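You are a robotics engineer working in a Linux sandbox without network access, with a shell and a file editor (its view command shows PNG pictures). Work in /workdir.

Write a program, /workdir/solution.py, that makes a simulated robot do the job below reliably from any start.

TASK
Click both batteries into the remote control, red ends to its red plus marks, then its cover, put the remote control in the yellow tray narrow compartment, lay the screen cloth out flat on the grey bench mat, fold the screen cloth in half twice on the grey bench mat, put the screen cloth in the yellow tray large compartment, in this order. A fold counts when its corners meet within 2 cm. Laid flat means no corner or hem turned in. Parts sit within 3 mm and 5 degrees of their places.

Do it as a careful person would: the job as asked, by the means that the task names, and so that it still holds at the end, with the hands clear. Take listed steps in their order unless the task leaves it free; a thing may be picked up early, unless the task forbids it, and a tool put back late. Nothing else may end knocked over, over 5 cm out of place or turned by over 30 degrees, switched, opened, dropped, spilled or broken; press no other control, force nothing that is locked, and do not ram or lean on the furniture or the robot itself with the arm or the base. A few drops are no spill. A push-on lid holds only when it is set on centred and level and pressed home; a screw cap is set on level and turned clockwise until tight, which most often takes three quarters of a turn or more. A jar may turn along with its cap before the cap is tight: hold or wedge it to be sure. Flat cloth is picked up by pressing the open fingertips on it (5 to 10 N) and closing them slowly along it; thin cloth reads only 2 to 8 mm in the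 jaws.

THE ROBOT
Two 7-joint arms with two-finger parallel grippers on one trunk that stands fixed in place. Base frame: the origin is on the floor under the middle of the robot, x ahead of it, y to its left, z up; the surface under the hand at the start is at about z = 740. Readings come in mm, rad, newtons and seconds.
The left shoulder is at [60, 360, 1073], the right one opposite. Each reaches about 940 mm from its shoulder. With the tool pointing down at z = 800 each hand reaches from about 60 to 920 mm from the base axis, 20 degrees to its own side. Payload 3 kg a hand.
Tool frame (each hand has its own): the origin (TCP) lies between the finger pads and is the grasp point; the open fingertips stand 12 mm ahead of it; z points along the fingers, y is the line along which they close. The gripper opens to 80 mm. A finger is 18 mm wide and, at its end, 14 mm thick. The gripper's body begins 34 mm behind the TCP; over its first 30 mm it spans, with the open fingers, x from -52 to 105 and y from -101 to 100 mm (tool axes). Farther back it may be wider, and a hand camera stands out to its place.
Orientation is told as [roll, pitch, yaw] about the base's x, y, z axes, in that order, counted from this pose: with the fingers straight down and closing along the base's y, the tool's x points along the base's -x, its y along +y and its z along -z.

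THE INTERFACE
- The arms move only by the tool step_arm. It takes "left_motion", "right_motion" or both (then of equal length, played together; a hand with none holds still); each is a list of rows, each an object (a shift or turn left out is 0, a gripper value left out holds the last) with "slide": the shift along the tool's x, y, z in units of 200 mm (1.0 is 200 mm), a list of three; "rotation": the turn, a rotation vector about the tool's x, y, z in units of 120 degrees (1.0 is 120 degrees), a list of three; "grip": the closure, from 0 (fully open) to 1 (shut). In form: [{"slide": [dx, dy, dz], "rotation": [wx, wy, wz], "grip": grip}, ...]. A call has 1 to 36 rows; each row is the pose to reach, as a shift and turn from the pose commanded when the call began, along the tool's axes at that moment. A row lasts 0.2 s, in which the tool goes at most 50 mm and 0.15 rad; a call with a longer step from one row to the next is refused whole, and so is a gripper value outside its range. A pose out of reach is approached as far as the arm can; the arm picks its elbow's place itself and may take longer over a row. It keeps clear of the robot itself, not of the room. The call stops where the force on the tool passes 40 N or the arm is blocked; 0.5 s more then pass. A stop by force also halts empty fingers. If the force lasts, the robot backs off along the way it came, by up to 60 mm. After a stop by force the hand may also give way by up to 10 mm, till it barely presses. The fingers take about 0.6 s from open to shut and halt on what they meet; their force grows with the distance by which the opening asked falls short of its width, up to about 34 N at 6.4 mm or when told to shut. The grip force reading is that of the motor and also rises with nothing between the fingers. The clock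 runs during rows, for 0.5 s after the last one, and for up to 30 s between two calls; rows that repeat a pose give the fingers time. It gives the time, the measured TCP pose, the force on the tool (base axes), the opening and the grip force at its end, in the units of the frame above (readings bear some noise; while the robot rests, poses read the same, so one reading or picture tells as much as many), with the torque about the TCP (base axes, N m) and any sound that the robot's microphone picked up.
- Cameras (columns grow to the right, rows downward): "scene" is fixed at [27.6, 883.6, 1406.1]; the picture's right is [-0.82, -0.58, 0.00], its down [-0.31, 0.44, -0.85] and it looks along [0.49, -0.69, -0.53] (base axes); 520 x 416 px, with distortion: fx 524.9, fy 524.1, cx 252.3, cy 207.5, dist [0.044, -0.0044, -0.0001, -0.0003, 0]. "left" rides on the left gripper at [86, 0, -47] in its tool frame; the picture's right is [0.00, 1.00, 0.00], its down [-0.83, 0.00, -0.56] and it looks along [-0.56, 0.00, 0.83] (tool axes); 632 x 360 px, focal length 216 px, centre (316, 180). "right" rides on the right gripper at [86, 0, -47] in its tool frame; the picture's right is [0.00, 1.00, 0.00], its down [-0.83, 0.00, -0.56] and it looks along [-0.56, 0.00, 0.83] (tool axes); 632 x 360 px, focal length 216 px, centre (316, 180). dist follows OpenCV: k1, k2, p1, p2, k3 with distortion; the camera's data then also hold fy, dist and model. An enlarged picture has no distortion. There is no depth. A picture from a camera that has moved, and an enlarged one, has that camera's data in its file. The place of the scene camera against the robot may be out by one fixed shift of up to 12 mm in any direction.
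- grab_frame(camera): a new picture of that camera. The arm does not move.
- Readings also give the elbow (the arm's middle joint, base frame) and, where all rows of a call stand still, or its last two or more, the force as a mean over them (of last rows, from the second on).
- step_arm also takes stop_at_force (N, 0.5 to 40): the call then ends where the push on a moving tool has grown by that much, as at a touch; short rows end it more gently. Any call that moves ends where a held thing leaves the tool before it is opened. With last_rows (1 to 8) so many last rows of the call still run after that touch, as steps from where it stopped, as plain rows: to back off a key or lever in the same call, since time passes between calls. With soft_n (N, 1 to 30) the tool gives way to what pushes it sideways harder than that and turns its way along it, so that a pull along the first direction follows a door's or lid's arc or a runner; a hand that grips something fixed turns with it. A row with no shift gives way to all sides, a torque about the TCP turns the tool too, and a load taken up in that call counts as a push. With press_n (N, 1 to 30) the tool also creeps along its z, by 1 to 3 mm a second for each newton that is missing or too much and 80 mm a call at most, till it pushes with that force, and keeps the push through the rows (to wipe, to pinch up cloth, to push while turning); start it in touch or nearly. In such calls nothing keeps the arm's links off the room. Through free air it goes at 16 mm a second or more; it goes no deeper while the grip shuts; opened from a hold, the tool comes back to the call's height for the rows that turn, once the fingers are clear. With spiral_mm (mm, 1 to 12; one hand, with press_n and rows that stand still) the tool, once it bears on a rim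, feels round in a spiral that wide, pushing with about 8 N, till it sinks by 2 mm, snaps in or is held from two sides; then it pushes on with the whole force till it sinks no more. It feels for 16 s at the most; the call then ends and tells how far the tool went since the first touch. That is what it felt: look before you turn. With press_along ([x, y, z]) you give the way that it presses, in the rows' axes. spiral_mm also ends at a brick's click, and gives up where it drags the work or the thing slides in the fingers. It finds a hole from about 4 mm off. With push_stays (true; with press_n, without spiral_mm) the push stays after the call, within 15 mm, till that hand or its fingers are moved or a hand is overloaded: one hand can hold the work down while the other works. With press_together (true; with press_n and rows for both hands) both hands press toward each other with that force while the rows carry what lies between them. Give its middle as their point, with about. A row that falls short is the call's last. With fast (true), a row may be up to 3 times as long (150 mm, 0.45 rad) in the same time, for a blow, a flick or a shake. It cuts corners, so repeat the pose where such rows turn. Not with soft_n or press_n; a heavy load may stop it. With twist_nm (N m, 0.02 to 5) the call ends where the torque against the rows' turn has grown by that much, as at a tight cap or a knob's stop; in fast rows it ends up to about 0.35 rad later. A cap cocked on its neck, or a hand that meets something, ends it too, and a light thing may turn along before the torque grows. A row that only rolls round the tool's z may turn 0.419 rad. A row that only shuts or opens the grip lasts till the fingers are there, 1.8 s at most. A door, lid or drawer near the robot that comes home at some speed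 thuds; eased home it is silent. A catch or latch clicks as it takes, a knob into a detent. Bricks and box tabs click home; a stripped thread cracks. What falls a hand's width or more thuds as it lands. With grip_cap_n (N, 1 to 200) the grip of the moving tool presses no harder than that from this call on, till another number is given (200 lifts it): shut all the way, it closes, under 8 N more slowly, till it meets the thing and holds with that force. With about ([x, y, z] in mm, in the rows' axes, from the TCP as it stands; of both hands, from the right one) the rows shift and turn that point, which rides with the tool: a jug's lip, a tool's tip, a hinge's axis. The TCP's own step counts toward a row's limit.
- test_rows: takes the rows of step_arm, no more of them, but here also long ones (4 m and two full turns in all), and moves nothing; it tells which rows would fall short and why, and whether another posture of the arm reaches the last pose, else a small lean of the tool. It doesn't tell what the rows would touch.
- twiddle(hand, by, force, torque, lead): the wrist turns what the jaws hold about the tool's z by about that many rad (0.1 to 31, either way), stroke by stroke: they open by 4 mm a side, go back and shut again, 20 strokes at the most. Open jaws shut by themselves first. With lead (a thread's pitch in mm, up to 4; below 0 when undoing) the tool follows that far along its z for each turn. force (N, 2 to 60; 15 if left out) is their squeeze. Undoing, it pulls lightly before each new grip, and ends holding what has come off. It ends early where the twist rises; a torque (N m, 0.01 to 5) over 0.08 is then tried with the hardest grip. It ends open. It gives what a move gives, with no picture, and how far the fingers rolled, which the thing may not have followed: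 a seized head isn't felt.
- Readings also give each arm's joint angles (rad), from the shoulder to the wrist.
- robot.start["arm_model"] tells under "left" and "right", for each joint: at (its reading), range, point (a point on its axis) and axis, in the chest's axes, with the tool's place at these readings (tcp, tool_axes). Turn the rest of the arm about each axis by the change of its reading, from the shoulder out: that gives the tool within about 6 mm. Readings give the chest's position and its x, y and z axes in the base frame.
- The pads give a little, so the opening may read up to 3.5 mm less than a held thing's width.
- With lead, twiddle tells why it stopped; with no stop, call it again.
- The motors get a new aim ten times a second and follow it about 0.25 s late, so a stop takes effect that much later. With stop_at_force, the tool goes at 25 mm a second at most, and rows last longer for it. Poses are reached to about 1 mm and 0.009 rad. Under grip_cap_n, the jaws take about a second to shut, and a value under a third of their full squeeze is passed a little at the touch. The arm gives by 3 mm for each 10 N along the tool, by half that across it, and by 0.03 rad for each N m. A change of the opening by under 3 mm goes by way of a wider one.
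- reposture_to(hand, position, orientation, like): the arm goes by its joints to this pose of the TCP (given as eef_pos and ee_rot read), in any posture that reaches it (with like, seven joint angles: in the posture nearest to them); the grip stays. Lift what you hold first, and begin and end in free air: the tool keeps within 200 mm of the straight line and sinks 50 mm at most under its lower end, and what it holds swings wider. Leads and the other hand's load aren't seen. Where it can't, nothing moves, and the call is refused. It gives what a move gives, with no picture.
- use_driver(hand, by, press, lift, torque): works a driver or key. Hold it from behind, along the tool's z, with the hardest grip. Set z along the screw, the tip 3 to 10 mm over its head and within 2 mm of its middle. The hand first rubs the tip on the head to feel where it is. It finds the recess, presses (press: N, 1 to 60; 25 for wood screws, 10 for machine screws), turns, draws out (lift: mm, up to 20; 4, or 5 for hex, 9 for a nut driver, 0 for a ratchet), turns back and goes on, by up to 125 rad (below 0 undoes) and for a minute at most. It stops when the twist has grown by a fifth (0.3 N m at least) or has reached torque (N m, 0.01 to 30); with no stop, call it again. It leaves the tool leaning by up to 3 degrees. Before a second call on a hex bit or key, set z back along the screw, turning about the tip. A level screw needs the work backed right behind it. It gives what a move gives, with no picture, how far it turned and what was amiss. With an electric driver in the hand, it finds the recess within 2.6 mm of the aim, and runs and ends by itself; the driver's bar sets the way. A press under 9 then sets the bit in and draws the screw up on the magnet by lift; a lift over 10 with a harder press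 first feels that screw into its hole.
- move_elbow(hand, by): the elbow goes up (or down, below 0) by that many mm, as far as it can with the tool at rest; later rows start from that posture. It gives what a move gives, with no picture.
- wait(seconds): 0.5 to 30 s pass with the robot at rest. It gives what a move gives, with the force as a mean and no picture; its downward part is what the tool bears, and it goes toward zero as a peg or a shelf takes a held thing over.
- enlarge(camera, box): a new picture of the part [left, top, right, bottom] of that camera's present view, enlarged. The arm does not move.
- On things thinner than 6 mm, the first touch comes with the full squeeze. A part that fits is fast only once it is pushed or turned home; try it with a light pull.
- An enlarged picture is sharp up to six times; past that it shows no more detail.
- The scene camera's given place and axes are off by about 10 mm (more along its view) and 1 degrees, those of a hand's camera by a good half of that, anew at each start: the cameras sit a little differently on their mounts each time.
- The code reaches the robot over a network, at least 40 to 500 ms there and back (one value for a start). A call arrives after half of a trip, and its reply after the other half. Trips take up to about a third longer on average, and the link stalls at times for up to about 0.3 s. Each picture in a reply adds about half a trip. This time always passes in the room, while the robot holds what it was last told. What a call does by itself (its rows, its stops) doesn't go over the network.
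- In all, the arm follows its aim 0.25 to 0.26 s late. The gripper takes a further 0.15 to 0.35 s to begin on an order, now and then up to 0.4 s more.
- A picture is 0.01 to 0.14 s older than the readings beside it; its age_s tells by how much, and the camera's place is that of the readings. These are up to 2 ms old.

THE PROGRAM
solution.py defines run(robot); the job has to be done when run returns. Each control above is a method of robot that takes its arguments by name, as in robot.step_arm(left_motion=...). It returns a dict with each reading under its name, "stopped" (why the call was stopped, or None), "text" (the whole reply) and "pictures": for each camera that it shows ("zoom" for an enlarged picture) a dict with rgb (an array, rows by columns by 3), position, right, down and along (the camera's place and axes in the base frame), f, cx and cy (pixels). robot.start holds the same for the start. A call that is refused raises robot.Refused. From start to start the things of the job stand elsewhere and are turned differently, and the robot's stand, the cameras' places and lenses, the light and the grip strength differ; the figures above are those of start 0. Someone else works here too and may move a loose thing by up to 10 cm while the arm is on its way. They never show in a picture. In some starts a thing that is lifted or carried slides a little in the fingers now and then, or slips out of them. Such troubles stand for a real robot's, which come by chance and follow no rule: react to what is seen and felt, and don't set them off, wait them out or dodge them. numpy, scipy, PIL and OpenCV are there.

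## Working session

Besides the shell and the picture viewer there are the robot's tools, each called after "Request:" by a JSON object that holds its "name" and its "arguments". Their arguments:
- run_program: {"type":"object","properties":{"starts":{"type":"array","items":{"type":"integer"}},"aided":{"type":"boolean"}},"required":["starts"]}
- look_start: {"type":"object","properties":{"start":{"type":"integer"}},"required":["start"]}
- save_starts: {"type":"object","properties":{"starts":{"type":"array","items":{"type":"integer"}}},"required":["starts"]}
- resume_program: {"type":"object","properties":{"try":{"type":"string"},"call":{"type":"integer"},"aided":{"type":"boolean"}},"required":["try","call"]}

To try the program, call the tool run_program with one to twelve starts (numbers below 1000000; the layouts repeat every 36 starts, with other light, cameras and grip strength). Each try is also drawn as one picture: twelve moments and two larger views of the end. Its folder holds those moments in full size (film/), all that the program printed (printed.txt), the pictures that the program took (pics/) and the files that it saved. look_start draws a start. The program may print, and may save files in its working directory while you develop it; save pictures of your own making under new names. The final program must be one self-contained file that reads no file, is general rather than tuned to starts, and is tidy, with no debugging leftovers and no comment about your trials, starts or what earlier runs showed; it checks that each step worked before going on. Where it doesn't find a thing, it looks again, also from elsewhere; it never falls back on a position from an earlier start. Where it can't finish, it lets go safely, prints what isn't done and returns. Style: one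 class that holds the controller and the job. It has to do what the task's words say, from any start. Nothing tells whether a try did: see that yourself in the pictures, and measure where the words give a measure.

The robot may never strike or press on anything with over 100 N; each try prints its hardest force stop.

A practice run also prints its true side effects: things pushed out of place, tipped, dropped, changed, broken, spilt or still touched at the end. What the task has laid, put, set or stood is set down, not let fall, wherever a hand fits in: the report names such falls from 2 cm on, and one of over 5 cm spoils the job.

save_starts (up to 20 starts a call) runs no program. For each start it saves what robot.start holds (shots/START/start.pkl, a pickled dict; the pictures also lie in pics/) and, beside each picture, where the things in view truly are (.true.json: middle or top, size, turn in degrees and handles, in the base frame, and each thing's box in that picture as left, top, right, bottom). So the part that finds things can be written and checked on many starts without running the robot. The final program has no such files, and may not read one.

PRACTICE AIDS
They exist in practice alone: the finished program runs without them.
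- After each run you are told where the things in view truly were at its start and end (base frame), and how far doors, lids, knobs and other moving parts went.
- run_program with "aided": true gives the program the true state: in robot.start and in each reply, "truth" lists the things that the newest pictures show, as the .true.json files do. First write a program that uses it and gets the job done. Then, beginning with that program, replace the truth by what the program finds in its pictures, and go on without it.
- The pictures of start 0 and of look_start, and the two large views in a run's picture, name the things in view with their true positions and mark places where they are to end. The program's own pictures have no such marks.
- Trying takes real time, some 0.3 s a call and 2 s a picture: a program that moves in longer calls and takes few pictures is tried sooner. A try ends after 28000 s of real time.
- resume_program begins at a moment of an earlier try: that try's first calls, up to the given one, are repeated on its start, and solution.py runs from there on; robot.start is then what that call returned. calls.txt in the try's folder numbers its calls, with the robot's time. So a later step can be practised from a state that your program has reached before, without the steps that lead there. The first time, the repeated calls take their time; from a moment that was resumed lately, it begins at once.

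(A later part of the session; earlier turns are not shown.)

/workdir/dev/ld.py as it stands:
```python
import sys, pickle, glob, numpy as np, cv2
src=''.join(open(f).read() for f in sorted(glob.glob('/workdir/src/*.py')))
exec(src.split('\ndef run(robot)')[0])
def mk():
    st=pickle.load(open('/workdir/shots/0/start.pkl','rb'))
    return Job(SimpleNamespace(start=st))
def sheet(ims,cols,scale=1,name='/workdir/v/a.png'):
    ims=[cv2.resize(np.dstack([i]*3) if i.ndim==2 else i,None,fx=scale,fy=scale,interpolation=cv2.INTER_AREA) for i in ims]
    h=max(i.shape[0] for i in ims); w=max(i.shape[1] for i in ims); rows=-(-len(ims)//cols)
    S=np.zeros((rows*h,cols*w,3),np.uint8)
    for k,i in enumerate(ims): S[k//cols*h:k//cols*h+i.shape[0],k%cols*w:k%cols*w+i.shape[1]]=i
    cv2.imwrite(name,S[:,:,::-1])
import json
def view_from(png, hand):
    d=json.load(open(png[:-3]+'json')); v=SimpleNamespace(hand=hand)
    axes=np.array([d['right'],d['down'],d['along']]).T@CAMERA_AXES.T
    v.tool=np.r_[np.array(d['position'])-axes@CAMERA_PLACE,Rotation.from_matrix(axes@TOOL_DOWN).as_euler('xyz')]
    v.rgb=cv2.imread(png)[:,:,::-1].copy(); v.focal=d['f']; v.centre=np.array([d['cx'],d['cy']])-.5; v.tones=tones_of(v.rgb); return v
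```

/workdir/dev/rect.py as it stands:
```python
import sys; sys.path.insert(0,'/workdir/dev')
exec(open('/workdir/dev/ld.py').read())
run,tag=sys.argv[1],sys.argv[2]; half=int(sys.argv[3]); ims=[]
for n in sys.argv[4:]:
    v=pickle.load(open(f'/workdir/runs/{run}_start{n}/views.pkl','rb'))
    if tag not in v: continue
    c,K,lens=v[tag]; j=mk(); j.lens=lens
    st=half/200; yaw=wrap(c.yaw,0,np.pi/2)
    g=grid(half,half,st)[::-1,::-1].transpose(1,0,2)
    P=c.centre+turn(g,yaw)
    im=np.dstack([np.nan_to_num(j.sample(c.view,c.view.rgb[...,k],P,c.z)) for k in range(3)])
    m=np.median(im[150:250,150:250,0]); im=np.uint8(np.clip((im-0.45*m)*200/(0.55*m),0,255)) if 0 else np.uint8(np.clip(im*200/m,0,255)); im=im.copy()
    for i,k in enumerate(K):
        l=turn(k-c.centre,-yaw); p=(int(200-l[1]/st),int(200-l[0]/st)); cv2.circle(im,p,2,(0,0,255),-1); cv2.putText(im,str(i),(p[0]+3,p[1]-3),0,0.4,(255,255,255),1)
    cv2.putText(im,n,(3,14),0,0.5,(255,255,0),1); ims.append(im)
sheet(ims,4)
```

Request:
{"name": "run_program", "arguments": {"starts": [2595,2634,2675,2716,2753,2791,2832,2869,2907,2947,2987,2994], "aided": true}}

```text
start 2595: the program ran to its end; ended at 255 s after 140 calls; force stops 2, the hardest at 40 N; side effects: none; picture: runs/063_start2595/film.png
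truly, at the start (base frame, mm): remote control middle [483.0, -230.0, 761.0], turned -173.0 degrees; battery middle [416.0, -173.0, 755.0], turned -173.0 degrees; battery middle [412.0, -137.0, 755.0], turned 7.0 degrees; battery cover middle [523.0, -142.0, 757.0], turned -179.0 degrees; yellow tray narrow compartment top [622.0, 398.0, 744.0], turned -90.0 degrees; screen cloth middle [527.0, 87.0, 753.0], its own corners [[438.0, -42.0, 741.0], [642.0, 8.0, 741.0], [612.0, 203.0, 744.0], [399.0, 156.0, 742.0]], 43% lying open; grey bench mat top [480.0, 111.0, 740.0], turned 0.0 degrees; yellow tray large compartment top [468.0, 398.0, 744.0], turned -90.0 degrees; remote board middle [478.0, -188.0, 745.0], turned 97.0 degrees; yellow tray middle [513.0, 398.0, 752.0], turned -90.0 degrees; red loom middle [570.0, -436.0, 743.0]; yellow loom middle [670.0, -436.0, 743.0]
truly, at the end (base frame, mm): remote control middle [483.0, -230.0, 761.0], turned -173.0 degrees; battery middle [416.0, -173.0, 755.0], turned -173.0 degrees; battery middle [412.0, -137.0, 755.0], turned 7.0 degrees; battery cover middle [523.0, -142.0, 757.0], turned -179.0 degrees; yellow tray narrow compartment top [622.0, 398.0, 744.0], turned -90.0 degrees; screen cloth middle [486.0, 393.0, 759.0], its own corners [[471.0, 301.0, 779.0], [508.0, 305.0, 768.0], [522.0, 307.0, 754.0], [538.0, 333.0, 746.0]], 24% lying open; grey bench mat top [480.0, 111.0, 740.0], turned 0.0 degrees; yellow tray large compartment top [468.0, 398.0, 744.0], turned -90.0 degrees; pilot bulb middle [550.0, 610.0, 765.0], turned -90.0 degrees; cartridge fuse middle [550.0, 700.0, 764.0], turned -90.0 degrees; red plug middle [547.0, -518.0, 745.0], turned -85.0 degrees; control knob middle [595.0, 610.0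, 756.0], turned -40.0 degrees; control knob middle [597.0, 655.0, 756.0], turned -125.0 degrees; control knob middle [595.0, 700.0, 756.0], turned -70.0 degrees; red plug middle [593.0, -518.0, 745.0], turned -95.0 degrees; smoothing capacitor middle [647.0, 685.0, 778.0], turned -90.0 degrees
! tray (-10 -39) (-4 35) (10 8) (5 -5) max 74 [190. 150.]

start 2634: the program ran to its end; ended at 282 s after 157 calls; force stops 2, the hardest at 40 N; side effects: none; picture: runs/063_start2634/film.png
truly, at the start (base frame, mm): remote control middle [396.0, -265.0, 761.0], turned 91.0 degrees; battery middle [460.0, -205.0, 755.0], turned 91.0 degrees; battery middle [496.0, -204.0, 755.0], turned -89.0 degrees; battery cover middle [478.0, -315.0, 757.0], turned 85.0 degrees; yellow tray narrow compartment top [565.0, 399.0, 744.0], turned -105.0 degrees; screen cloth middle [483.0, 176.0, 753.0], its own corners [[363.0, 74.0, 741.0], [574.0, 70.0, 741.0], [595.0, 266.0, 743.0], [377.0, 276.0, 742.0]], 43% lying open; grey bench mat top [480.0, 160.0, 740.0], turned 0.0 degrees; yellow tray large compartment top [417.0, 439.0, 744.0], turned -105.0 degrees; remote board middle [438.0, -265.0, 745.0], turned 1.0 degrees; red loom middle [570.0, -386.0, 743.0]; red plug middle [547.0, -468.0, 745.0], turned -85.0 degrees; red plug middle [593.0, -468.0, 745.0], turned -95.0 degrees; yellow loom middle [670.0, -386.0, 743.0]; yellow plug middle [647.0, -468.0, 745.0], turned -76.0 degrees; yellow plug middle [693.0, -468.0, 745.0], turned -109.0 degrees; yellow tray middle [460.0, 428.0, 752.0], turned -105.0 degrees
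truly, at the end (base frame, mm): remote control middle [396.0, -265.0, 761.0], turned 91.0 degrees; battery middle [460.0, -205.0, 755.0], turned 91.0 degrees; battery middle [496.0, -204.0, 755.0], turned -89.0 degrees; battery cover middle [478.0, -315.0, 757.0], turned 85.0 degrees; yellow tray narrow compartment top [565.0, 399.0, 744.0], turned -105.0 degrees; screen cloth middle [403.0, 388.0, 758.0], its own corners [[453.0, 336.0, 754.0], [453.0, 348.0, 745.0], [329.0, 270.0, 741.0], [363.0, 296.0, 741.0]], 28% lying open; grey bench mat top [480.0, 160.0, 740.0], turned 0.0 degrees; yellow tray large compartment top [417.0, 439.0, 744.0], turned -105.0 degrees; pilot bulb middle [550.0, 660.0, 765.0], turned -90.0 degrees; yellow tray middle [460.0, 428.0, 752.0], turned -105.0 degrees; cartridge fuse middle [550.0, 750.0, 764.0], turned -90.0 degrees; control knob middle [595.0, 660.0, 756.0], turned -40.0 degrees; red plug middle [547.0, -468.0, 745.0], turned -85.0 degrees; control knob middle [597.0, 705.0, 756.0], turned -125.0 degrees; control knob middle [595.0, 750.0, 756.0], turned -70.0 degrees; red plug middle [593.0, -468.0, 745.0], turned -95.0 degrees
! tray (-31 50) (22 -34) (52 -64) (-43 48) max 146 [222. 163.]

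start 2675: the program ran to its end; ended at 268 s after 132 calls; force stops 0; side effects: none; picture: runs/063_start2675/film.png
truly, at the start (base frame, mm): remote control middle [374.0, -143.0, 761.0], turned -8.0 degrees; battery middle [425.0, -215.0, 755.0], turned -8.0 degrees; battery middle [420.0, -250.0, 755.0], turned 172.0 degrees; battery cover middle [313.0, -217.0, 757.0], turned -14.0 degrees; yellow tray narrow compartment top [600.0, 436.0, 744.0], turned -86.0 degrees; screen cloth middle [495.0, 66.0, 753.0], its own corners [[377.0, -38.0, 741.0], [588.0, -39.0, 741.0], [605.0, 158.0, 744.0], [387.0, 164.0, 742.0]], 43% lying open; grey bench mat top [480.0, 111.0, 740.0], turned 0.0 degrees; yellow tray large compartment top [447.0, 425.0, 744.0], turned -86.0 degrees; red loom middle [570.0, -436.0, 743.0]; yellow loom middle [670.0, -436.0, 743.0]; red plug middle [547.0, -518.0, 745.0], turned -85.0 degrees; red plug middle [593.0, -518.0, 745.0], turned -95.0 degrees; yellow plug middle [647.0, -518.0, 745.0], turned -76.0 degrees; yellow plug middle [693.0, -518.0, 745.0], turned -109.0 degrees; remote board middle [368.0, -184.0, 745.0], turned -98.0 degrees; yellow tray middle [491.0, 428.0, 752.0], turned -86.0 degrees
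truly, at the end (base frame, mm): remote control middle [374.0, -143.0, 761.0], turned -8.0 degrees; battery middle [425.0, -215.0, 755.0], turned -8.0 degrees; battery middle [420.0, -250.0, 755.0], turned 172.0 degrees; battery cover middle [313.0, -217.0, 757.0], turned -14.0 degrees; yellow tray narrow compartment top [600.0, 436.0, 744.0], turned -86.0 degrees; screen cloth middle [453.0, 418.0, 762.0], its own corners [[528.0, 360.0, 745.0], [520.0, 429.0, 745.0], [556.0, 408.0, 745.0], [522.0, 374.0, 745.0]], 20% lying open; grey bench mat top [480.0, 111.0, 740.0], turned 0.0 degrees; yellow tray large compartment top [447.0, 425.0, 744.0], turned -86.0 degrees; pilot bulb middle [550.0, 610.0, 765.0], turned -90.0 degrees; cartridge fuse middle [550.0, 700.0, 764.0], turned -90.0 degrees; red plug middle [547.0, -518.0, 745.0], turned -85.0 degrees; control knob middle [595.0, 610.0, 756.0], turned -40.0 degrees; control knob middle [597.0, 655.0, 756.0], turned -125.0 degrees; yellow tray middle [491.0, 428.0, 752.0], turned -86.0 degrees; control knob middle [595.0, 700.0, 756.0], turned -70.0 degrees; red plug middle [593.0, -518.0, 745.0], turned -95.0 degrees
! tray (18 -28) (4 -21) (10 27) (-32 21) max 69 [191. 135.]

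start 2716: the program ran to its end; ended at 269 s after 136 calls; force stops 1, the hardest at 40 N; side effects: none; picture: runs/063_start2716/film.png
truly, at the start (base frame, mm): remote control middle [453.0, -298.0, 761.0], turned -89.0 degrees; battery middle [389.0, -359.0, 755.0], turned -89.0 degrees; battery middle [353.0, -360.0, 755.0], turned 91.0 degrees; battery cover middle [370.0, -249.0, 757.0], turned -95.0 degrees; yellow tray narrow compartment top [642.0, 380.0, 744.0], turned -102.0 degrees; screen cloth middle [537.0, 122.0, 753.0], its own corners [[411.0, 29.0, 741.0], [620.0, 9.0, 741.0], [655.0, 204.0, 743.0], [439.0, 229.0, 742.0]], 43% lying open; grey bench mat top [480.0, 111.0, 740.0], turned 0.0 degrees; yellow tray large compartment top [492.0, 413.0, 744.0], turned -102.0 degrees; remote board middle [411.0, -299.0, 745.0], turned -179.0 degrees; red loom middle [570.0, -436.0, 743.0]; red plug middle [547.0, -518.0, 745.0], turned -85.0 degrees; yellow loom middle [670.0, -436.0, 743.0]; red plug middle [593.0, -518.0, 745.0], turned -95.0 degrees; yellow tray middle [536.0, 403.0, 752.0], turned -102.0 degrees; yellow plug middle [647.0, -518.0, 745.0], turned -76.0 degrees; yellow plug middle [693.0, -518.0, 745.0], turned -109.0 degrees
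truly, at the end (base frame, mm): remote control middle [453.0, -298.0, 761.0], turned -89.0 degrees; battery middle [389.0, -359.0, 755.0], turned -89.0 degrees; battery middle [353.0, -360.0, 755.0], turned 91.0 degrees; battery cover middle [370.0, -249.0, 757.0], turned -95.0 degrees; yellow tray narrow compartment top [642.0, 380.0, 744.0], turned -102.0 degrees; screen cloth middle [490.0, 347.0, 760.0], its own corners [[404.0, 373.0, 745.0], [399.0, 363.0, 747.0], [407.0, 237.0, 744.0], [498.0, 259.0, 741.0]], 26% lying open; grey bench mat top [480.0, 111.0, 740.0], turned 0.0 degrees; yellow tray large compartment top [492.0, 413.0, 744.0], turned -102.0 degrees; pilot bulb middle [550.0, 610.0, 765.0], turned -90.0 degrees; cartridge fuse middle [550.0, 700.0, 764.0], turned -90.0 degrees; red plug middle [547.0, -518.0, 745.0], turned -85.0 degrees; control knob middle [595.0, 610.0, 756.0], turned -40.0 degrees; control knob middle [597.0, 655.0, 756.0], turned -125.0 degrees; control knob middle [595.0, 700.0, 756.0], turned -70.0 degrees; red plug middle [593.0, -518.0, 745.0], turned -95.0 degrees; smoothing capacitor middle [647.0, 685.0, 778.0], turned -90.0 degrees
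! tray (-39 -57) (-2 86) (69 25) (-28 -55) max 148 [185. 166.]

start 2753: the program crashed; ended at 288 s after 132 calls; force stops 2, the hardest at 40 N; side effects: screen cloth is still touched; picture: runs/063_start2753/film.png
truly, at the start (base frame, mm): remote control middle [503.0, -124.0, 761.0], turned 12.0 degrees; battery middle [576.0, -175.0, 755.0], turned 12.0 degrees; battery middle [583.0, -210.0, 755.0], turned -168.0 degrees; battery cover middle [471.0, -214.0, 757.0], turned 6.0 degrees; yellow tray narrow compartment top [573.0, 455.0, 744.0], turned -108.0 degrees; screen cloth middle [520.0, 158.0, 753.0], its own corners [[434.0, 27.0, 741.0], [637.0, 82.0, 741.0], [602.0, 276.0, 744.0], [390.0, 224.0, 742.0]], 43% lying open; grey bench mat top [480.0, 210.0, 740.0], turned 0.0 degrees; yellow tray large compartment top [427.0, 501.0, 744.0], turned -108.0 degrees; remote board middle [512.0, -165.0, 745.0], turned -78.0 degrees; red loom middle [570.0, -336.0, 743.0]; red plug middle [547.0, -418.0, 745.0], turned -85.0 degrees; red plug middle [593.0, -418.0, 745.0], turned -95.0 degrees; yellow loom middle [670.0, -336.0, 743.0]; yellow plug middle [647.0, -418.0, 745.0], turned -76.0 degrees; yellow plug middle [693.0, -418.0, 745.0], turned -109.0 degrees; yellow tray middle [469.0, 488.0, 752.0], turned -108.0 degrees
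truly, at the end (base frame, mm): remote control middle [503.0, -124.0, 761.0], turned 12.0 degrees; battery middle [576.0, -175.0, 755.0], turned 12.0 degrees; battery middle [583.0, -210.0, 755.0], turned -168.0 degrees; battery cover middle [471.0, -214.0, 757.0], turned 6.0 degrees; yellow tray narrow compartment top [573.0, 455.0, 744.0], turned -108.0 degrees; screen cloth middle [520.0, 220.0, 756.0], its own corners [[543.0, 165.0, 741.0], [506.0, 241.0, 743.0], [506.0, 247.0, 743.0], [570.0, 193.0, 741.0]], 25% lying open; grey bench mat top [480.0, 210.0, 740.0], turned 0.0 degrees; yellow tray large compartment top [427.0, 501.0, 744.0], turned -108.0 degrees; remote board middle [512.0, -165.0, 745.0], turned -78.0 degrees; yellow tray middle [469.0, 488.0, 752.0], turned -108.0 degrees
solution.py:1034: RuntimeWarning: Mean of empty slice.
  return area[orange][np.argsort(area[orange] @ heading(lead))[-12:]].mean(0)
  ret = um.true_divide(
Traceback (most recent call last):
  File "solution.py", line 1257, in run
    try: step()
         ~~~~^^
  File "solution.py", line 1108, in fold_cloth
    self.second_fold(self.see_cloth())
    ~~~~~~~~~~~~~~~~^^^^^^^^^^^^^^^^^^
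  File "solution.py", line 1213, in g
    r = f(j, *a, **k)
  File "solution.py", line 1213, in g
    r = f(j, *a, **k)
  File "solution.py", line 1075, in second_fold
    self.move(pair(15, 30, below - tip), step=15)
    ~~~~~~~~~^^^^^^^^^^^^^^^^^^^^^^^^^^^^^^^^^^^^
  File "solution.py", line 254, in move
    paths[hand] += list(np.linspace(paths[hand][-1], way[index], int(np.ceil(rows)) + 1)[1:])
                                                                 ~~~^^^^^^^^^^^^^^^
ValueError: cannot convert float NaN to integer

start 2791: the program ran to its end; ended at 311 s after 142 calls; force stops 13, the hardest at 49 N; side effects: none; picture: runs/063_start2791/film.png
truly, at the start (base frame, mm): remote control middle [487.0, -283.0, 761.0], turned 162.0 degrees; battery middle [451.0, -203.0, 755.0], turned 162.0 degrees; battery middle [462.0, -169.0, 755.0], turned -18.0 degrees; battery cover middle [560.0, -221.0, 757.0], turned 156.0 degrees; yellow tray narrow compartment top [640.0, 424.0, 744.0], turned -73.0 degrees; screen cloth middle [456.0, 85.0, 753.0], its own corners [[388.0, -57.0, 741.0], [583.0, 24.0, 741.0], [522.0, 212.0, 743.0], [319.0, 133.0, 742.0]], 43% lying open; grey bench mat top [480.0, 111.0, 740.0], turned 0.0 degrees; yellow tray large compartment top [493.0, 378.0, 744.0], turned -73.0 degrees; red loom middle [570.0, -436.0, 743.0]; remote board middle [500.0, -243.0, 745.0], turned 72.0 degrees; red plug middle [547.0, -518.0, 745.0], turned -85.0 degrees; yellow loom middle [670.0, -436.0, 743.0]; red plug middle [593.0, -518.0, 745.0], turned -95.0 degrees; yellow plug middle [647.0, -518.0, 745.0], turned -76.0 degrees; yellow tray middle [536.0, 391.0, 752.0], turned -73.0 degrees; yellow plug middle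 [693.0, -518.0, 745.0], turned -109.0 degrees
truly, at the end (base frame, mm): remote control middle [487.0, -283.0, 761.0], turned 162.0 degrees; battery middle [451.0, -203.0, 755.0], turned 162.0 degrees; battery middle [462.0, -169.0, 755.0], turned -18.0 degrees; battery cover middle [560.0, -221.0, 757.0], turned 156.0 degrees; yellow tray narrow compartment top [640.0, 424.0, 744.0], turned -73.0 degrees; screen cloth middle [490.0, 372.0, 757.0], its own corners [[461.0, 275.0, 756.0], [541.0, 284.0, 765.0], [475.0, 272.0, 745.0], [440.0, 308.0, 753.0]], 26% lying open; grey bench mat top [480.0, 111.0, 740.0], turned 0.0 degrees; yellow tray large compartment top [493.0, 378.0, 744.0], turned -73.0 degrees; pilot bulb middle [550.0, 610.0, 765.0], turned -90.0 degrees; cartridge fuse middle [550.0, 700.0, 764.0], turned -90.0 degrees; red plug middle [547.0, -518.0, 745.0], turned -85.0 degrees; control knob middle [595.0, 610.0, 756.0], turned -40.0 degrees; control knob middle [597.0, 655.0, 756.0], turned -125.0 degrees; control knob middle [595.0, 700.0, 756.0], turned -70.0 degrees; red plug middle [593.0, -518.0, 745.0], turned -95.0 degrees; smoothing capacitor middle [647.0, 685.0, 778.0], turned -90.0 degrees
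! tray (6 -20) (-31 -34) (12 -7) (13 60) max 104 [189. 170.]

start 2832: the program ran to its end; ended at 301 s after 130 calls; force stops 1, the hardest at 40 N; side effects: none; picture: runs/063_start2832/film.png
truly, at the start (base frame, mm): remote control middle [476.0, -255.0, 761.0], turned -164.0 degrees; battery middle [400.0, -210.0, 755.0], turned -164.0 degrees; battery middle [390.0, -175.0, 755.0], turned 16.0 degrees; battery cover middle [501.0, -162.0, 757.0], turned -170.0 degrees; yellow tray narrow compartment top [651.0, 422.0, 744.0], turned -82.0 degrees; screen cloth middle [471.0, 96.0, 753.0], its own corners [[372.0, -26.0, 741.0], [580.0, 7.0, 741.0], [565.0, 205.0, 743.0], [349.0, 175.0, 742.0]], 43% lying open; grey bench mat top [480.0, 111.0, 740.0], turned 0.0 degrees; yellow tray large compartment top [499.0, 400.0, 744.0], turned -82.0 degrees; remote board middle [464.0, -215.0, 745.0], turned 106.0 degrees; red loom middle [570.0, -436.0, 743.0]; yellow loom middle [670.0, -436.0, 743.0]; red plug middle [593.0, -518.0, 745.0], turned -95.0 degrees; red plug middle [547.0, -518.0, 745.0], turned -85.0 degrees; yellow plug middle [647.0, -518.0, 745.0], turned -76.0 degrees; yellow plug middle [693.0, -518.0, 745.0], turned -109.0 degrees; yellow tray middle [544.0, 406.0, 752.0], turned -82.0 degrees
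truly, at the end (base frame, mm): remote control middle [476.0, -255.0, 761.0], turned -164.0 degrees; battery middle [400.0, -210.0, 755.0], turned -164.0 degrees; battery middle [390.0, -175.0, 755.0], turned 16.0 degrees; battery cover middle [501.0, -162.0, 757.0], turned -170.0 degrees; yellow tray narrow compartment top [651.0, 422.0, 744.0], turned -82.0 degrees; screen cloth middle [512.0, 396.0, 759.0], its own corners [[582.0, 330.0, 745.0], [591.0, 326.0, 760.0], [590.0, 333.0, 745.0], [574.0, 336.0, 750.0]], 21% lying open; grey bench mat top [480.0, 111.0, 740.0], turned 0.0 degrees; yellow tray large compartment top [499.0, 400.0, 744.0], turned -82.0 degrees; pilot bulb middle [550.0, 610.0, 765.0], turned -90.0 degrees; cartridge fuse middle [550.0, 700.0, 764.0], turned -90.0 degrees; red plug middle [547.0, -518.0, 745.0], turned -85.0 degrees; control knob middle [595.0, 610.0, 756.0], turned -40.0 degrees; control knob middle [597.0, 655.0, 756.0], turned -125.0 degrees; control knob middle [595.0, 700.0, 756.0], turned -70.0 degrees; red plug middle [593.0, -518.0, 745.0], turned -95.0 degrees; smoothing capacitor middle [647.0, 685.0, 778.0], turned -90.0 degrees
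! tray (-1 -2) (-11 -4) (3 5) (9 1) max 20 [154. 151.]

start 2869: the program ran to its end; ended at 227 s after 134 calls; force stops 2, the hardest at 40 N; side effects: none; picture: runs/063_start2869/film.png
truly, at the start (base frame, mm): remote control middle [434.0, -270.0, 761.0], turned 153.0 degrees; battery middle [410.0, -185.0, 755.0], turned 153.0 degrees; battery middle [426.0, -153.0, 755.0], turned -27.0 degrees; battery cover middle [516.0, -219.0, 757.0], turned 147.0 degrees; yellow tray narrow compartment top [562.0, 429.0, 744.0], turned -83.0 degrees; screen cloth middle [503.0, 58.0, 753.0], its own corners [[430.0, -82.0, 741.0], [627.0, -7.0, 741.0], [572.0, 183.0, 744.0], [367.0, 110.0, 742.0]], 43% lying open; grey bench mat top [480.0, 111.0, 740.0], turned 0.0 degrees; yellow tray large compartment top [410.0, 409.0, 744.0], turned -83.0 degrees; remote board middle [453.0, -232.0, 745.0], turned 63.0 degrees; red loom middle [570.0, -436.0, 743.0]; red plug middle [547.0, -518.0, 745.0], turned -85.0 degrees; yellow loom middle [670.0, -436.0, 743.0]; red plug middle [593.0, -518.0, 745.0], turned -95.0 degrees; yellow plug middle [647.0, -518.0, 745.0], turned -76.0 degrees; yellow tray middle [454.0, 415.0, 752.0], turned -83.0 degrees; yellow plug middle [693.0, -518.0, 745.0], turned -109.0 degrees
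truly, at the end (base frame, mm): remote control middle [434.0, -270.0, 761.0], turned 153.0 degrees; battery middle [410.0, -185.0, 755.0], turned 153.0 degrees; battery middle [426.0, -153.0, 755.0], turned -27.0 degrees; battery cover middle [516.0, -219.0, 757.0], turned 147.0 degrees; yellow tray narrow compartment top [562.0, 429.0, 744.0], turned -83.0 degrees; screen cloth middle [415.0, 403.0, 759.0], its own corners [[490.0, 343.0, 770.0], [481.0, 379.0, 745.0], [492.0, 341.0, 745.0], [469.0, 369.0, 760.0]], 23% lying open; grey bench mat top [480.0, 111.0, 740.0], turned 0.0 degrees; yellow tray large compartment top [410.0, 409.0, 744.0], turned -83.0 degrees; pilot bulb middle [550.0, 610.0, 765.0], turned -90.0 degrees; cartridge fuse middle [550.0, 700.0, 764.0], turned -90.0 degrees; red plug middle [547.0, -518.0, 745.0], turned -85.0 degrees; control knob middle [595.0, 610.0, 756.0], turned -40.0 degrees; control knob middle [597.0, 655.0, 756.0], turned -125.0 degrees; yellow tray middle [454.0, 415.0, 752.0], turned -83.0 degrees; control knob middle [595.0, 700.0, 756.0], turned -70.0 degrees; red plug middle [593.0, -518.0, 745.0], turned -95.0 degrees
! tray (13 -11) (-17 4) (15 -12) (-11 18) max 40 [171. 162.]

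start 2907: the program ran to its end; ended at 231 s after 143 calls; force stops 1, the hardest at 40 N; side effects: none; picture: runs/063_start2907/film.png
truly, at the start (base frame, mm): remote control middle [380.0, -349.0, 761.0], turned 174.0 degrees; battery middle [327.0, -279.0, 755.0], turned 174.0 degrees; battery middle [331.0, -243.0, 755.0], turned -6.0 degrees; battery cover middle [439.0, -273.0, 757.0], turned 168.0 degrees; yellow tray narrow compartment top [678.0, 380.0, 744.0], turned -88.0 degrees; screen cloth middle [538.0, 107.0, 753.0], its own corners [[428.0, -6.0, 741.0], [638.0, 8.0, 741.0], [641.0, 206.0, 744.0], [423.0, 196.0, 742.0]], 42% lying open; grey bench mat top [480.0, 111.0, 740.0], turned 0.0 degrees; yellow tray large compartment top [524.0, 375.0, 744.0], turned -88.0 degrees; remote board middle [384.0, -308.0, 745.0], turned 84.0 degrees; red loom middle [570.0, -436.0, 743.0]; red plug middle [547.0, -518.0, 745.0], turned -85.0 degrees; red plug middle [593.0, -518.0, 745.0], turned -95.0 degrees; yellow loom middle [670.0, -436.0, 743.0]; yellow plug middle [647.0, -518.0, 745.0], turned -76.0 degrees; yellow tray middle [569.0, 376.0, 752.0], turned -88.0 degrees; yellow plug middle [693.0, -518.0, 745.0], turned -109.0 degrees
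truly, at the end (base frame, mm): remote control middle [380.0, -349.0, 761.0], turned 174.0 degrees; battery middle [327.0, -279.0, 755.0], turned 174.0 degrees; battery middle [331.0, -243.0, 755.0], turned -6.0 degrees; battery cover middle [439.0, -273.0, 757.0], turned 168.0 degrees; yellow tray narrow compartment top [678.0, 380.0, 744.0], turned -88.0 degrees; screen cloth middle [541.0, 371.0, 760.0], its own corners [[608.0, 297.0, 745.0], [619.0, 304.0, 756.0], [623.0, 307.0, 748.0], [609.0, 307.0, 746.0]], 19% lying open; grey bench mat top [480.0, 111.0, 740.0], turned 0.0 degrees; yellow tray large compartment top [524.0, 375.0, 744.0], turned -88.0 degrees; pilot bulb middle [550.0, 610.0, 765.0], turned -90.0 degrees; cartridge fuse middle [550.0, 700.0, 764.0], turned -90.0 degrees; red plug middle [547.0, -518.0, 745.0], turned -85.0 degrees; control knob middle [595.0, 610.0, 756.0], turned -40.0 degrees; control knob middle [597.0, 655.0, 756.0], turned -125.0 degrees; control knob middle [595.0, 700.0, 756.0], turned -70.0 degrees; red plug middle [593.0, -518.0, 745.0], turned -95.0 degrees; smoothing capacitor middle [647.0, 685.0, 778.0], turned -90.0 degrees
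! tray (0 -10) (-6 -2) (4 8) (3 3) max 18 [157. 142.]

start 2947: the program ran to its end; ended at 312 s after 135 calls; force stops 3, the hardest at 40 N; side effects: none; picture: runs/063_start2947/film.png
truly, at the start (base frame, mm): remote control middle [446.0, -407.0, 761.0], turned -122.0 degrees; battery middle [360.0, -424.0, 755.0], turned -122.0 degrees; battery middle [329.0, -404.0, 755.0], turned 58.0 degrees; battery cover middle [404.0, -321.0, 757.0], turned -128.0 degrees; yellow tray narrow compartment top [628.0, 348.0, 744.0], turned -70.0 degrees; screen cloth middle [531.0, -23.0, 753.0], its own corners [[419.0, -133.0, 741.0], [629.0, -123.0, 741.0], [636.0, 75.0, 744.0], [418.0, 70.0, 742.0]], 44% lying open; grey bench mat top [480.0, 10.0, 740.0], turned 0.0 degrees; yellow tray large compartment top [485.0, 295.0, 744.0], turned -70.0 degrees; remote board middle [411.0, -385.0, 745.0], turned 148.0 degrees; red loom middle [570.0, -536.0, 743.0]; red plug middle [547.0, -618.0, 745.0], turned -85.0 degrees; yellow loom middle [670.0, -536.0, 743.0]; red plug middle [593.0, -618.0, 745.0], turned -95.0 degrees; yellow plug middle [647.0, -618.0, 745.0], turned -76.0 degrees; yellow plug middle [693.0, -618.0, 745.0], turned -109.0 degrees
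truly, at the end (base frame, mm): remote control middle [446.0, -407.0, 761.0], turned -122.0 degrees; battery middle [360.0, -424.0, 755.0], turned -122.0 degrees; battery middle [329.0, -404.0, 755.0], turned 58.0 degrees; battery cover middle [404.0, -321.0, 757.0], turned -128.0 degrees; yellow tray narrow compartment top [628.0, 348.0, 744.0], turned -70.0 degrees; screen cloth middle [492.0, 300.0, 759.0], its own corners [[440.0, 201.0, 754.0], [473.0, 216.0, 745.0], [440.0, 205.0, 752.0], [447.0, 222.0, 752.0]], 21% lying open; grey bench mat top [480.0, 10.0, 740.0], turned 0.0 degrees; yellow tray large compartment top [485.0, 295.0, 744.0], turned -70.0 degrees; cartridge fuse middle [550.0, 600.0, 764.0], turned -90.0 degrees; pilot bulb middle [550.0, 510.0, 765.0], turned -90.0 degrees; red plug middle [547.0, -618.0, 745.0], turned -85.0 degrees; control knob middle [595.0, 600.0, 756.0], turned -70.0 degrees; red loom middle [570.0, -536.0, 743.0]; control knob middle [597.0, 555.0, 756.0], turned -125.0 degrees; red plug middle [593.0, -618.0, 745.0], turned -95.0 degrees; control knob middle [595.0, 510.0, 756.0], turned -40.0 degrees
! tray (13 -6) (-9 -7) (9 -7) (-13 20) max 36 [158. 142.]

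start 2987: the program crashed; ended at 191 s after 105 calls; force stops 2, the hardest at 40 N; side effects: screen cloth is still touched; picture: runs/063_start2987/film.png
truly, at the start (base frame, mm): remote control middle [456.0, -308.0, 761.0], turned -165.0 degrees; battery middle [381.0, -260.0, 755.0], turned -165.0 degrees; battery middle [372.0, -225.0, 755.0], turned 15.0 degrees; battery cover middle [483.0, -216.0, 757.0], turned -171.0 degrees; yellow tray narrow compartment top [591.0, 453.0, 744.0], turned -87.0 degrees; screen cloth middle [539.0, 72.0, 753.0], its own corners [[446.0, -55.0, 741.0], [652.0, -11.0, 741.0], [627.0, 186.0, 744.0], [413.0, 145.0, 742.0]], 43% lying open; grey bench mat top [480.0, 111.0, 740.0], turned 0.0 degrees; yellow tray large compartment top [438.0, 446.0, 744.0], turned -87.0 degrees; red loom middle [570.0, -436.0, 743.0]; yellow loom middle [670.0, -436.0, 743.0]; remote board middle [445.0, -267.0, 745.0], turned 105.0 degrees; red plug middle [593.0, -518.0, 745.0], turned -95.0 degrees; red plug middle [547.0, -518.0, 745.0], turned -85.0 degrees; yellow plug middle [647.0, -518.0, 745.0], turned -76.0 degrees; yellow plug middle [693.0, -518.0, 745.0], turned -109.0 degrees
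truly, at the end (base frame, mm): remote control middle [456.0, -308.0, 761.0], turned -165.0 degrees; battery middle [381.0, -260.0, 755.0], turned -165.0 degrees; battery middle [372.0, -225.0, 755.0], turned 15.0 degrees; battery cover middle [483.0, -216.0, 757.0], turned -171.0 degrees; yellow tray narrow compartment top [591.0, 453.0, 744.0], turned -87.0 degrees; screen cloth middle [532.0, 154.0, 757.0], its own corners [[546.0, 140.0, 741.0], [522.0, 108.0, 744.0], [516.0, 169.0, 743.0], [598.0, 177.0, 741.0]], 27% lying open; grey bench mat top [480.0, 111.0, 740.0], turned 0.0 degrees; yellow tray large compartment top [438.0, 446.0, 744.0], turned -87.0 degrees; yellow tray middle [482.0, 448.0, 752.0], turned -87.0 degrees; remote board middle [445.0, -267.0, 745.0], turned 105.0 degrees; control knob middle [595.0, 610.0, 756.0], turned -40.0 degrees; pilot bulb middle [550.0, 610.0, 765.0], turned -90.0 degrees
solution.py:1034: RuntimeWarning: Mean of empty slice.
  return area[orange][np.argsort(area[orange] @ heading(lead))[-12:]].mean(0)
  ret = um.true_divide(
Traceback (most recent call last):
  File "solution.py", line 1257, in run
    try: step()
         ~~~~^^
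  File "solution.py", line 1108, in fold_cloth
    self.second_fold(self.see_cloth())
    ~~~~~~~~~~~~~~~~^^^^^^^^^^^^^^^^^^
  File "solution.py", line 1213, in g
    r = f(j, *a, **k)
  File "solution.py", line 1213, in g
    r = f(j, *a, **k)
  File "solution.py", line 1075, in second_fold
    self.move(pair(15, 30, below - tip), step=15)
    ~~~~~~~~~^^^^^^^^^^^^^^^^^^^^^^^^^^^^^^^^^^^^
  File "solution.py", line 254, in move
    paths[hand] += list(np.linspace(paths[hand][-1], way[index], int(np.ceil(rows)) + 1)[1:])
                                                                 ~~~^^^^^^^^^^^^^^^
ValueError: cannot convert float NaN to integer

start 2994: the program ran to its end; ended at 280 s after 159 calls; force stops 6, the hardest at 56 N; side effects: none; picture: runs/063_start2994/film.png
truly, at the start (base frame, mm): remote control middle [396.0, -265.0, 761.0], turned 91.0 degrees; battery middle [460.0, -205.0, 755.0], turned 91.0 degrees; battery middle [496.0, -204.0, 755.0], turned -89.0 degrees; battery cover middle [478.0, -315.0, 757.0], turned 85.0 degrees; yellow tray narrow compartment top [565.0, 399.0, 744.0], turned -105.0 degrees; screen cloth middle [483.0, 176.0, 753.0], its own corners [[363.0, 74.0, 741.0], [574.0, 70.0, 741.0], [595.0, 266.0, 743.0], [377.0, 276.0, 742.0]], 43% lying open; grey bench mat top [480.0, 160.0, 740.0], turned 0.0 degrees; yellow tray large compartment top [417.0, 439.0, 744.0], turned -105.0 degrees; red loom middle [570.0, -386.0, 743.0]; yellow loom middle [670.0, -386.0, 743.0]; red plug middle [593.0, -468.0, 745.0], turned -95.0 degrees; yellow plug middle [647.0, -468.0, 745.0], turned -76.0 degrees; red plug middle [547.0, -468.0, 745.0], turned -85.0 degrees; yellow plug middle [693.0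, -468.0, 745.0], turned -109.0 degrees; remote board middle [438.0, -265.0, 745.0], turned 1.0 degrees; yellow tray middle [460.0, 428.0, 752.0], turned -105.0 degrees
truly, at the end (base frame, mm): remote control middle [396.0, -265.0, 761.0], turned 91.0 degrees; battery middle [460.0, -205.0, 755.0], turned 91.0 degrees; battery middle [496.0, -204.0, 755.0], turned -89.0 degrees; battery cover middle [478.0, -315.0, 757.0], turned 85.0 degrees; yellow tray narrow compartment top [565.0, 399.0, 744.0], turned -105.0 degrees; screen cloth middle [428.0, 347.0, 753.0], its own corners [[472.0, 343.0, 755.0], [385.0, 293.0, 743.0], [516.0, 178.0, 741.0], [245.0, 344.0, 741.0]], 53% lying open; grey bench mat top [480.0, 160.0, 740.0], turned 0.0 degrees; yellow tray large compartment top [417.0, 439.0, 744.0], turned -105.0 degrees; pilot bulb middle [550.0, 660.0, 765.0], turned -90.0 degrees; yellow tray middle [460.0, 428.0, 752.0], turned -105.0 degrees; cartridge fuse middle [550.0, 750.0, 764.0], turned -90.0 degrees; control knob middle [595.0, 660.0, 756.0], turned -40.0 degrees; red plug middle [547.0, -468.0, 745.0], turned -85.0 degrees; control knob middle [597.0, 705.0, 756.0], turned -125.0 degrees; control knob middle [595.0, 750.0, 756.0], turned -70.0 degrees; red plug middle [593.0, -468.0, 745.0], turned -95.0 degrees
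! tray (-37 78) (-89 -143) (134 83) (-8 -18) max 318 [315. 206.]
```

```bash
cd /workdir && for n in 2595 2832 2675 2907 2753 2987; do echo "== $n"; sed -n '1p;/! strip/,$p' runs/063_start$n/log.txt | grep -v '^#.*withdraw' | cut -c1-170; done
```

```text
== 2595
V {'end': 1, 'inset': 30, 'width': 50}
! strip (6 10) (5 -2) [320. 157.]
#81 second_fold t151 r328
  lean 0 134.0
  shut 3.3/22 
  shut 1.7/21 
  peek 98 held (-280 -23 3) (-276 -12 1) (20 -23 2) (14 -12 15) [] [1.7, 3.3]
  peek 102 hang (-56 -26 52) (-20 -15 53) (24 -19 311) (14 -11 324) [] [1.7, 3.3]
  peek 106 laid (112 -20 1) (119 -6 4) (23 -19 135) (13 -12 148) [] [1.7, 3.3]
  peek 110 look (-8 -27 1) (0 -13 4) (26 -17 55) (14 -12 68) [[-7.0, -23.0], [90.0, -13.0]] [1.7, 3.3]
  peek 114 land (20 -19 1) (28 -5 4) (25 -17 14) (14 -12 27) [[21.0, -19.0], [21.0, -16.0]] [1.7, 3.3]
! quarter (2 0) (-3 16) (4 -2) (-4 -15) max 30 [164. 130.]
#123 carry_cloth t222 r550
  HARD 128 {'left_motion': 8, 'press_n': 2} stopped in row 3 (left hand): the 
  HARD 129 {'left_motion': 6, 'press_n': 2} stopped in row 1 (left hand): the 
  shut 5.2/21 
! tray (-10 -39) (-4 35) (10 8) (5 -5) max 74 [190. 150.]
  stow_cloth [  3. -12.] -14 
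== 2832
V {'end': 1, 'inset': 30, 'width': 50}
! strip (11 35) (6 -1) [318. 153.]
#76 second_fold t165 r302
  lean 0 135.0
  shut 3.0/26 
  shut 1.5/27 
  peek 91 held (-276 -41 21) (-267 -29 2) (23 -18 9) (15 1 24) [] [1.5, 3.0]
  peek 95 hang (-26 -23 43) (-18 -14 56) (24 -18 316) (14 2 331) [] [1.5, 3.0]
  peek 99 laid (122 -3 1) (111 2 12) (23 -18 142) (15 1 157) [] [1.5, 3.0]
  peek 103 look (4 -22 1) (-7 -18 11) (23 -18 63) (15 1 78) [[3.0, -20.0], [93.0, -3.0]] [1.5, 3.0]
  peek 107 land (25 -16 1) (14 -11 11) (23 -18 20) (15 1 35) [[24.0, -15.0], [24.0, -15.0]] [1.5, 3.0]
! quarter (3 -3) (-7 -7) (5 7) (-1 3) max 18 [159. 140.]
#115 carry_cloth t251 r573
  HARD 120 {'left_motion': 8, 'press_n': 2} stopped in row 2 (left hand): the 
  shut 5.2/25 
! tray (-1 -2) (-11 -4) (3 5) (9 1) max 20 [154. 151.]
  stow_cloth [-0. -2.] -6 
== 2675
V {'end': 1, 'inset': 16, 'width': 44}
! strip (7 7) (5 3) [319. 157.]
#77 second_fold t155 r288
  lean 0 134.0
  shut 3.4/27 
  shut 0.0/0 
  peek 92 held (-277 -38 3) (-270 -31 1) (20 -15 12) (10 -15 21) [] [0.0, 3.4]
  peek 96 hang (27 -29 52) (18 -22 50) (20 -16 317) (10 -15 325) [] [0.0, 3.4]
  peek 100 laid (109 -46 1) (118 -23 4) (20 -15 146) (10 -15 154) [] [0.0, 3.4]
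  peek 104 look (-11 -58 1) (-2 -34 4) (20 -16 66) (10 -16 74) [[-4.0, -24.0], [90.0, -6.0]] [0.0, 3.4]
  peek 108 land (16 -48 1) (25 -25 4) (21 -16 26) (10 -15 34) [[17.0, -46.0], [22.0, -14.0]] [0.0, 3.4]
! quarter (13 -13) (2 10) (-7 0) (-7 3) max 25 [151. 158.]
#117 carry_cloth t230 r504
  shut 3.7/26 
! tray (18 -28) (4 -21) (10 27) (-32 21) max 69 [191. 135.]
  stow_cloth [ 4. -7.] 2 
== 2907
V {'end': 1, 'inset': 16, 'width': 44}
! strip (6 8) (6 0) [319. 156.]
#89 second_fold t139 r266
  lean 0 135.0
  shut 3.9/33 
  shut 0.1/24 
  peek 104 held (-281 -28 3) (-280 -18 1) (20 -13 20) (13 -12 15) [] [0.1, 3.9]
  peek 108 hang (-26 -56 49) (-14 -39 49) (20 -13 328) (12 -12 323) [] [0.1, 3.9]
  peek 112 laid (131 -28 1) (132 -19 4) (20 -14 153) (12 -13 148) [] [0.1, 3.9]
  peek 116 look (11 -36 1) (12 -27 4) (21 -14 72) (13 -13 68) [[8.0, -34.0], [91.0, -11.0]] [0.1, 3.9]
  peek 120 land (23 -17 1) (24 -9 4) (20 -14 31) (13 -13 27) [[21.0, -18.0], [21.0, -16.0]] [0.1, 3.9]
! quarter (5 -14) (0 -7) (1 11) (-7 10) max 26 [155. 145.]
#128 carry_cloth t194 r438
  HARD 133 {'left_motion': 8, 'press_n': 2} stopped in row 8 (left hand): the 
  shut 4.8/33 
! tray (0 -10) (-6 -2) (4 8) (3 3) max 18 [157. 142.]
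  stow_cloth [17.  7.] 0 
== 2753
V {'end': 1, 'inset': 16, 'width': 0}
! strip (5 9) (4 -1) [320. 156.]
#104 second_fold t234 r439
  HARD 107 {'left_motion': 6, 'right_motion': 6} stopped in row 6 (right hand): the
  NOTE 107 stopped in row 6 (right hand): the force on the tool passed its limit at 40 N (the reading
  lean 0.1 134.0
  HARD 110 {'right_motion': 3} stopped in row 3 (right hand): the
  NOTE 110 stopped in row 3 (right hand): the force on the tool passed its limit at 40 N (the reading
  shut 0.0/18 
  shut 3.0/23 
  peek 120 held (-308 56 3) (-301 64 1) (16 12 1) (11 7 2) [] [3.0, 0.0]
  peek 124 hang (-67 103 1) (-38 121 1) (17 173 170) (61 146 207) [] [3.0, 0.0]
  peek 128 laid (103 55 1) (130 83 1) (64 138 9) (58 136 30) [] [3.0, 0.0]
  peek 132 look (-15 82 1) (12 110 1) (-52 164 3) (-52 158 3) [[nan, nan], [74.0, -26.0]] [3.0, 0.0]
== 2987
V {'end': 1, 'inset': 16, 'width': 0}
! strip (7 12) (5 1) [318. 156.]
#77 second_fold t140 r262
  HARD 80 {'left_motion': 5, 'right_motion': 5} stopped in row 5 (left hand): the 
  NOTE 80 stopped in row 5 (left hand): the force on the tool passed its limit at 40 N (the readings
  lean 0.1 134.0
  HARD 83 {'right_motion': 3} stopped in row 3 (right hand): the
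  NOTE 83 stopped in row 3 (right hand): the force on the tool passed its limit at 40 N (the reading
  shut 0.1/1 
  shut 2.6/36 
  peek 93 held (-308 -35 2) (-303 -23 1) (16 10 1) (13 5 3) [] [2.6, 0.1]
  peek 97 hang (-96 120 1) (-46 145 1) (-2 149 172) (30 133 228) [] [2.6, 0.1]
  peek 101 laid (75 124 1) (127 161 1) (26 141 6) (28 120 49) [] [2.6, 0.1]
  peek 105 look (-46 114 1) (6 150 1) (-76 142 3) (-70 82 4) [[nan, nan], [84.0, 5.0]] [2.6, 0.1]
```

```bash
cd /workdir && for n in 2634 2869 2716 2947; do echo "== $n"; sed -n '1p;/! strip/,$p' runs/063_start$n/log.txt | grep -v '^#\|stow_cloth' | cut -c1-150; done; python3 dev/rect.py 063 quarter 120 2595 2832 2675 2907 2634 2869 2716 2947; ls runs/063_start2832/pics | tail -30 | tr '\n' ' '
```

```text
== 2634
V {'end': -1, 'inset': 30, 'width': 50}
! strip (6 8) (3 1) [321. 157.]
  lean 0 135.0
  shut 2.3/36 
  shut 1.4/35 
  peek 114 held (-24 -17 16) (-17 -13 1) (285 -74 1) (253 -87 1) [] [1.4, 2.3]
  HARD 115 {'left_motion': 2, 'right_motion': 2} stopped in row 1 (left hand): the 
  peek 118 hang (-25 -17 321) (21 79 162) (54 93 2) (42 -21 57) [] [1.4, 2.3]
  peek 122 laid (-24 -18 147) (-22 94 12) (-106 124 1) (-113 6 1) [] [1.4, 2.3]
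  peek 126 look (-24 -17 67) (89 72 13) (12 98 1) (5 -22 1) [[6.0, -22.0], [-94.0, 1.0]] [1.4, 2.3]
  peek 130 land (-24 -17 26) (57 76 10) (-21 102 1) (-28 -17 1) [[-28.0, -17.0], [-27.0, -17.0]] [1.4, 2.3]
  NOTE 133 right hand : row 2 (row 2: the arm would meet the other arm; short by 28.0 mm and 0.0 rad)
! quarter (49 23) (-79 7) (-22 -62) (51 32) max 132 [187. 182.]
  HARD 147 {'left_motion': 8, 'press_n': 2} stopped in row 4 (left hand): the 
  shut 3.0/35 
! tray (-31 50) (22 -34) (52 -64) (-43 48) max 146 [222. 163.]
== 2869
V {'end': -1, 'inset': 30, 'width': 50}
! strip (6 11) (4 0) [319. 156.]
  lean 0 136.0
  shut 3.6/27 
  HARD 89 {'left_motion': 6, 'press_n': 8} stopped in row 1 (left hand): the 
  HARD 91 {'left_motion': 6, 'press_n': 8} stopped in row 2 (left hand): the 
  shut 0.0/34 
  peek 93 held (-12 -27 23) (-7 -9 3) (276 26 1) (274 26 3) [] [0.0, 3.6]
  peek 97 hang (-12 -27 333) (-7 -9 313) (-9 -21 31) (1 -41 71) [] [0.0, 3.6]
  peek 101 laid (-12 -27 158) (-7 -9 138) (-161 -52 20) (-76 -36 1) [] [0.0, 3.6]
  peek 105 look (-12 -27 79) (-7 -9 58) (-44 -37 1) (44 -19 1) [[-41.0, -35.0], [-88.0, -35.0]] [0.0, 3.6]
  peek 109 land (-12 -28 36) (-7 -10 15) (-25 -32 1) (65 -8 2) [[-24.0, -30.0], [-20.0, -24.0]] [0.0, 3.6]
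! quarter (20 -14) (-2 -16) (28 -15) (-46 45) max 95 [163. 156.]
  shut 3.5/27 
! tray (13 -11) (-17 4) (15 -12) (-11 18) max 40 [171. 162.]
== 2716
V {'end': -1, 'inset': 16, 'width': 44}
! strip (5 8) (4 -1) [320. 156.]
  lean 0 134.0
  shut 2.7/26 
  HARD 88 {'left_motion': 6, 'press_n': 8} stopped in row 5 (left hand): the 
  shut 1.6/24 
  peek 90 held (-25 -15 21) (-18 -12 1) (288 -55 1) (265 -65 2) [] [1.6, 2.7]
  peek 94 hang (-25 -15 327) (-19 127 176) (-16 66 1) (13 -6 48) [] [1.6, 2.7]
  peek 98 laid (-26 -15 153) (-50 131 19) (-181 132 1) (-114 -21 1) [] [1.6, 2.7]
  peek 102 look (-25 -15 73) (67 106 9) (-63 112 1) (5 -43 1) [[7.0, -22.0], [-96.0, -4.0]] [1.6, 2.7]
  peek 106 land (-25 -15 31) (45 108 3) (-92 127 1) (-26 -38 1) [[-27.0, -37.0], [-26.0, -17.0]] [1.6, 2.7]
  NOTE 109 right hand : row 2 (row 2: the arm would meet the other arm; short by 6.0 mm and 0.0 rad)
! quarter (44 36) (-95 6) (-6 -104) (57 62) max 177 [197. 197.]
  shut 3.2/26 
! tray (-39 -57) (-2 86) (69 25) (-28 -55) max 148 [185. 166.]
== 2947
V {'end': -1, 'inset': 16, 'width': 44}
! strip (8 6) (7 7) [318. 157.]
  lean 0 134.0
  shut 3.4/25 
  shut 0.1/20 
  peek 94 held (-18 -24 24) (-7 -14 1) (268 92 1) (263 80 3) [] [0.1, 3.4]
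  peek 98 hang (-18 -24 332) (-6 -15 310) (4 -22 22) (-3 -34 70) [] [0.1, 3.4]
  peek 102 laid (-18 -24 157) (-7 -15 135) (-136 -97 3) (-82 -82 1) [] [0.1, 3.4]
  peek 106 look (-18 -24 78) (-6 -15 55) (-24 -56 3) (31 -41 1) [[-21.0, -54.0], [-81.0, -50.0]] [0.1, 3.4]
  peek 110 land (-17 -24 36) (-6 -15 13) (-18 -30 5) (38 -14 1) [[-16.0, -28.0], [-15.0, -27.0]] [0.1, 3.4]
! quarter (12 -6) (-7 -12) (12 -18) (-17 36) max 61 [182. 150.]
  shut 3.8/26 
! tray (13 -6) (-9 -7) (9 -7) (-13 20) max 36 [158. 142.]
042_zoom.json 042_zoom.png 058_zoom.json 058_zoom.png 074_zoom.json 074_zoom.png 098_zoom.json 098_zoom.png 115_scene.json 115_scene.png 116_zoom.json 116_zoom.png 120_zoom.json 120_zoom.png 125_zoom.json 125_zoom.png 128_right.json 128_right.png 129_zoom.json 129_zoom.png 133_right.json 133_right.png 134_zoom.json 134_zoom.png 141_zoom.json 141_zoom.png 143_zoom.json 143_zoom.png 160_zoom.json 160_zoom.png 
```

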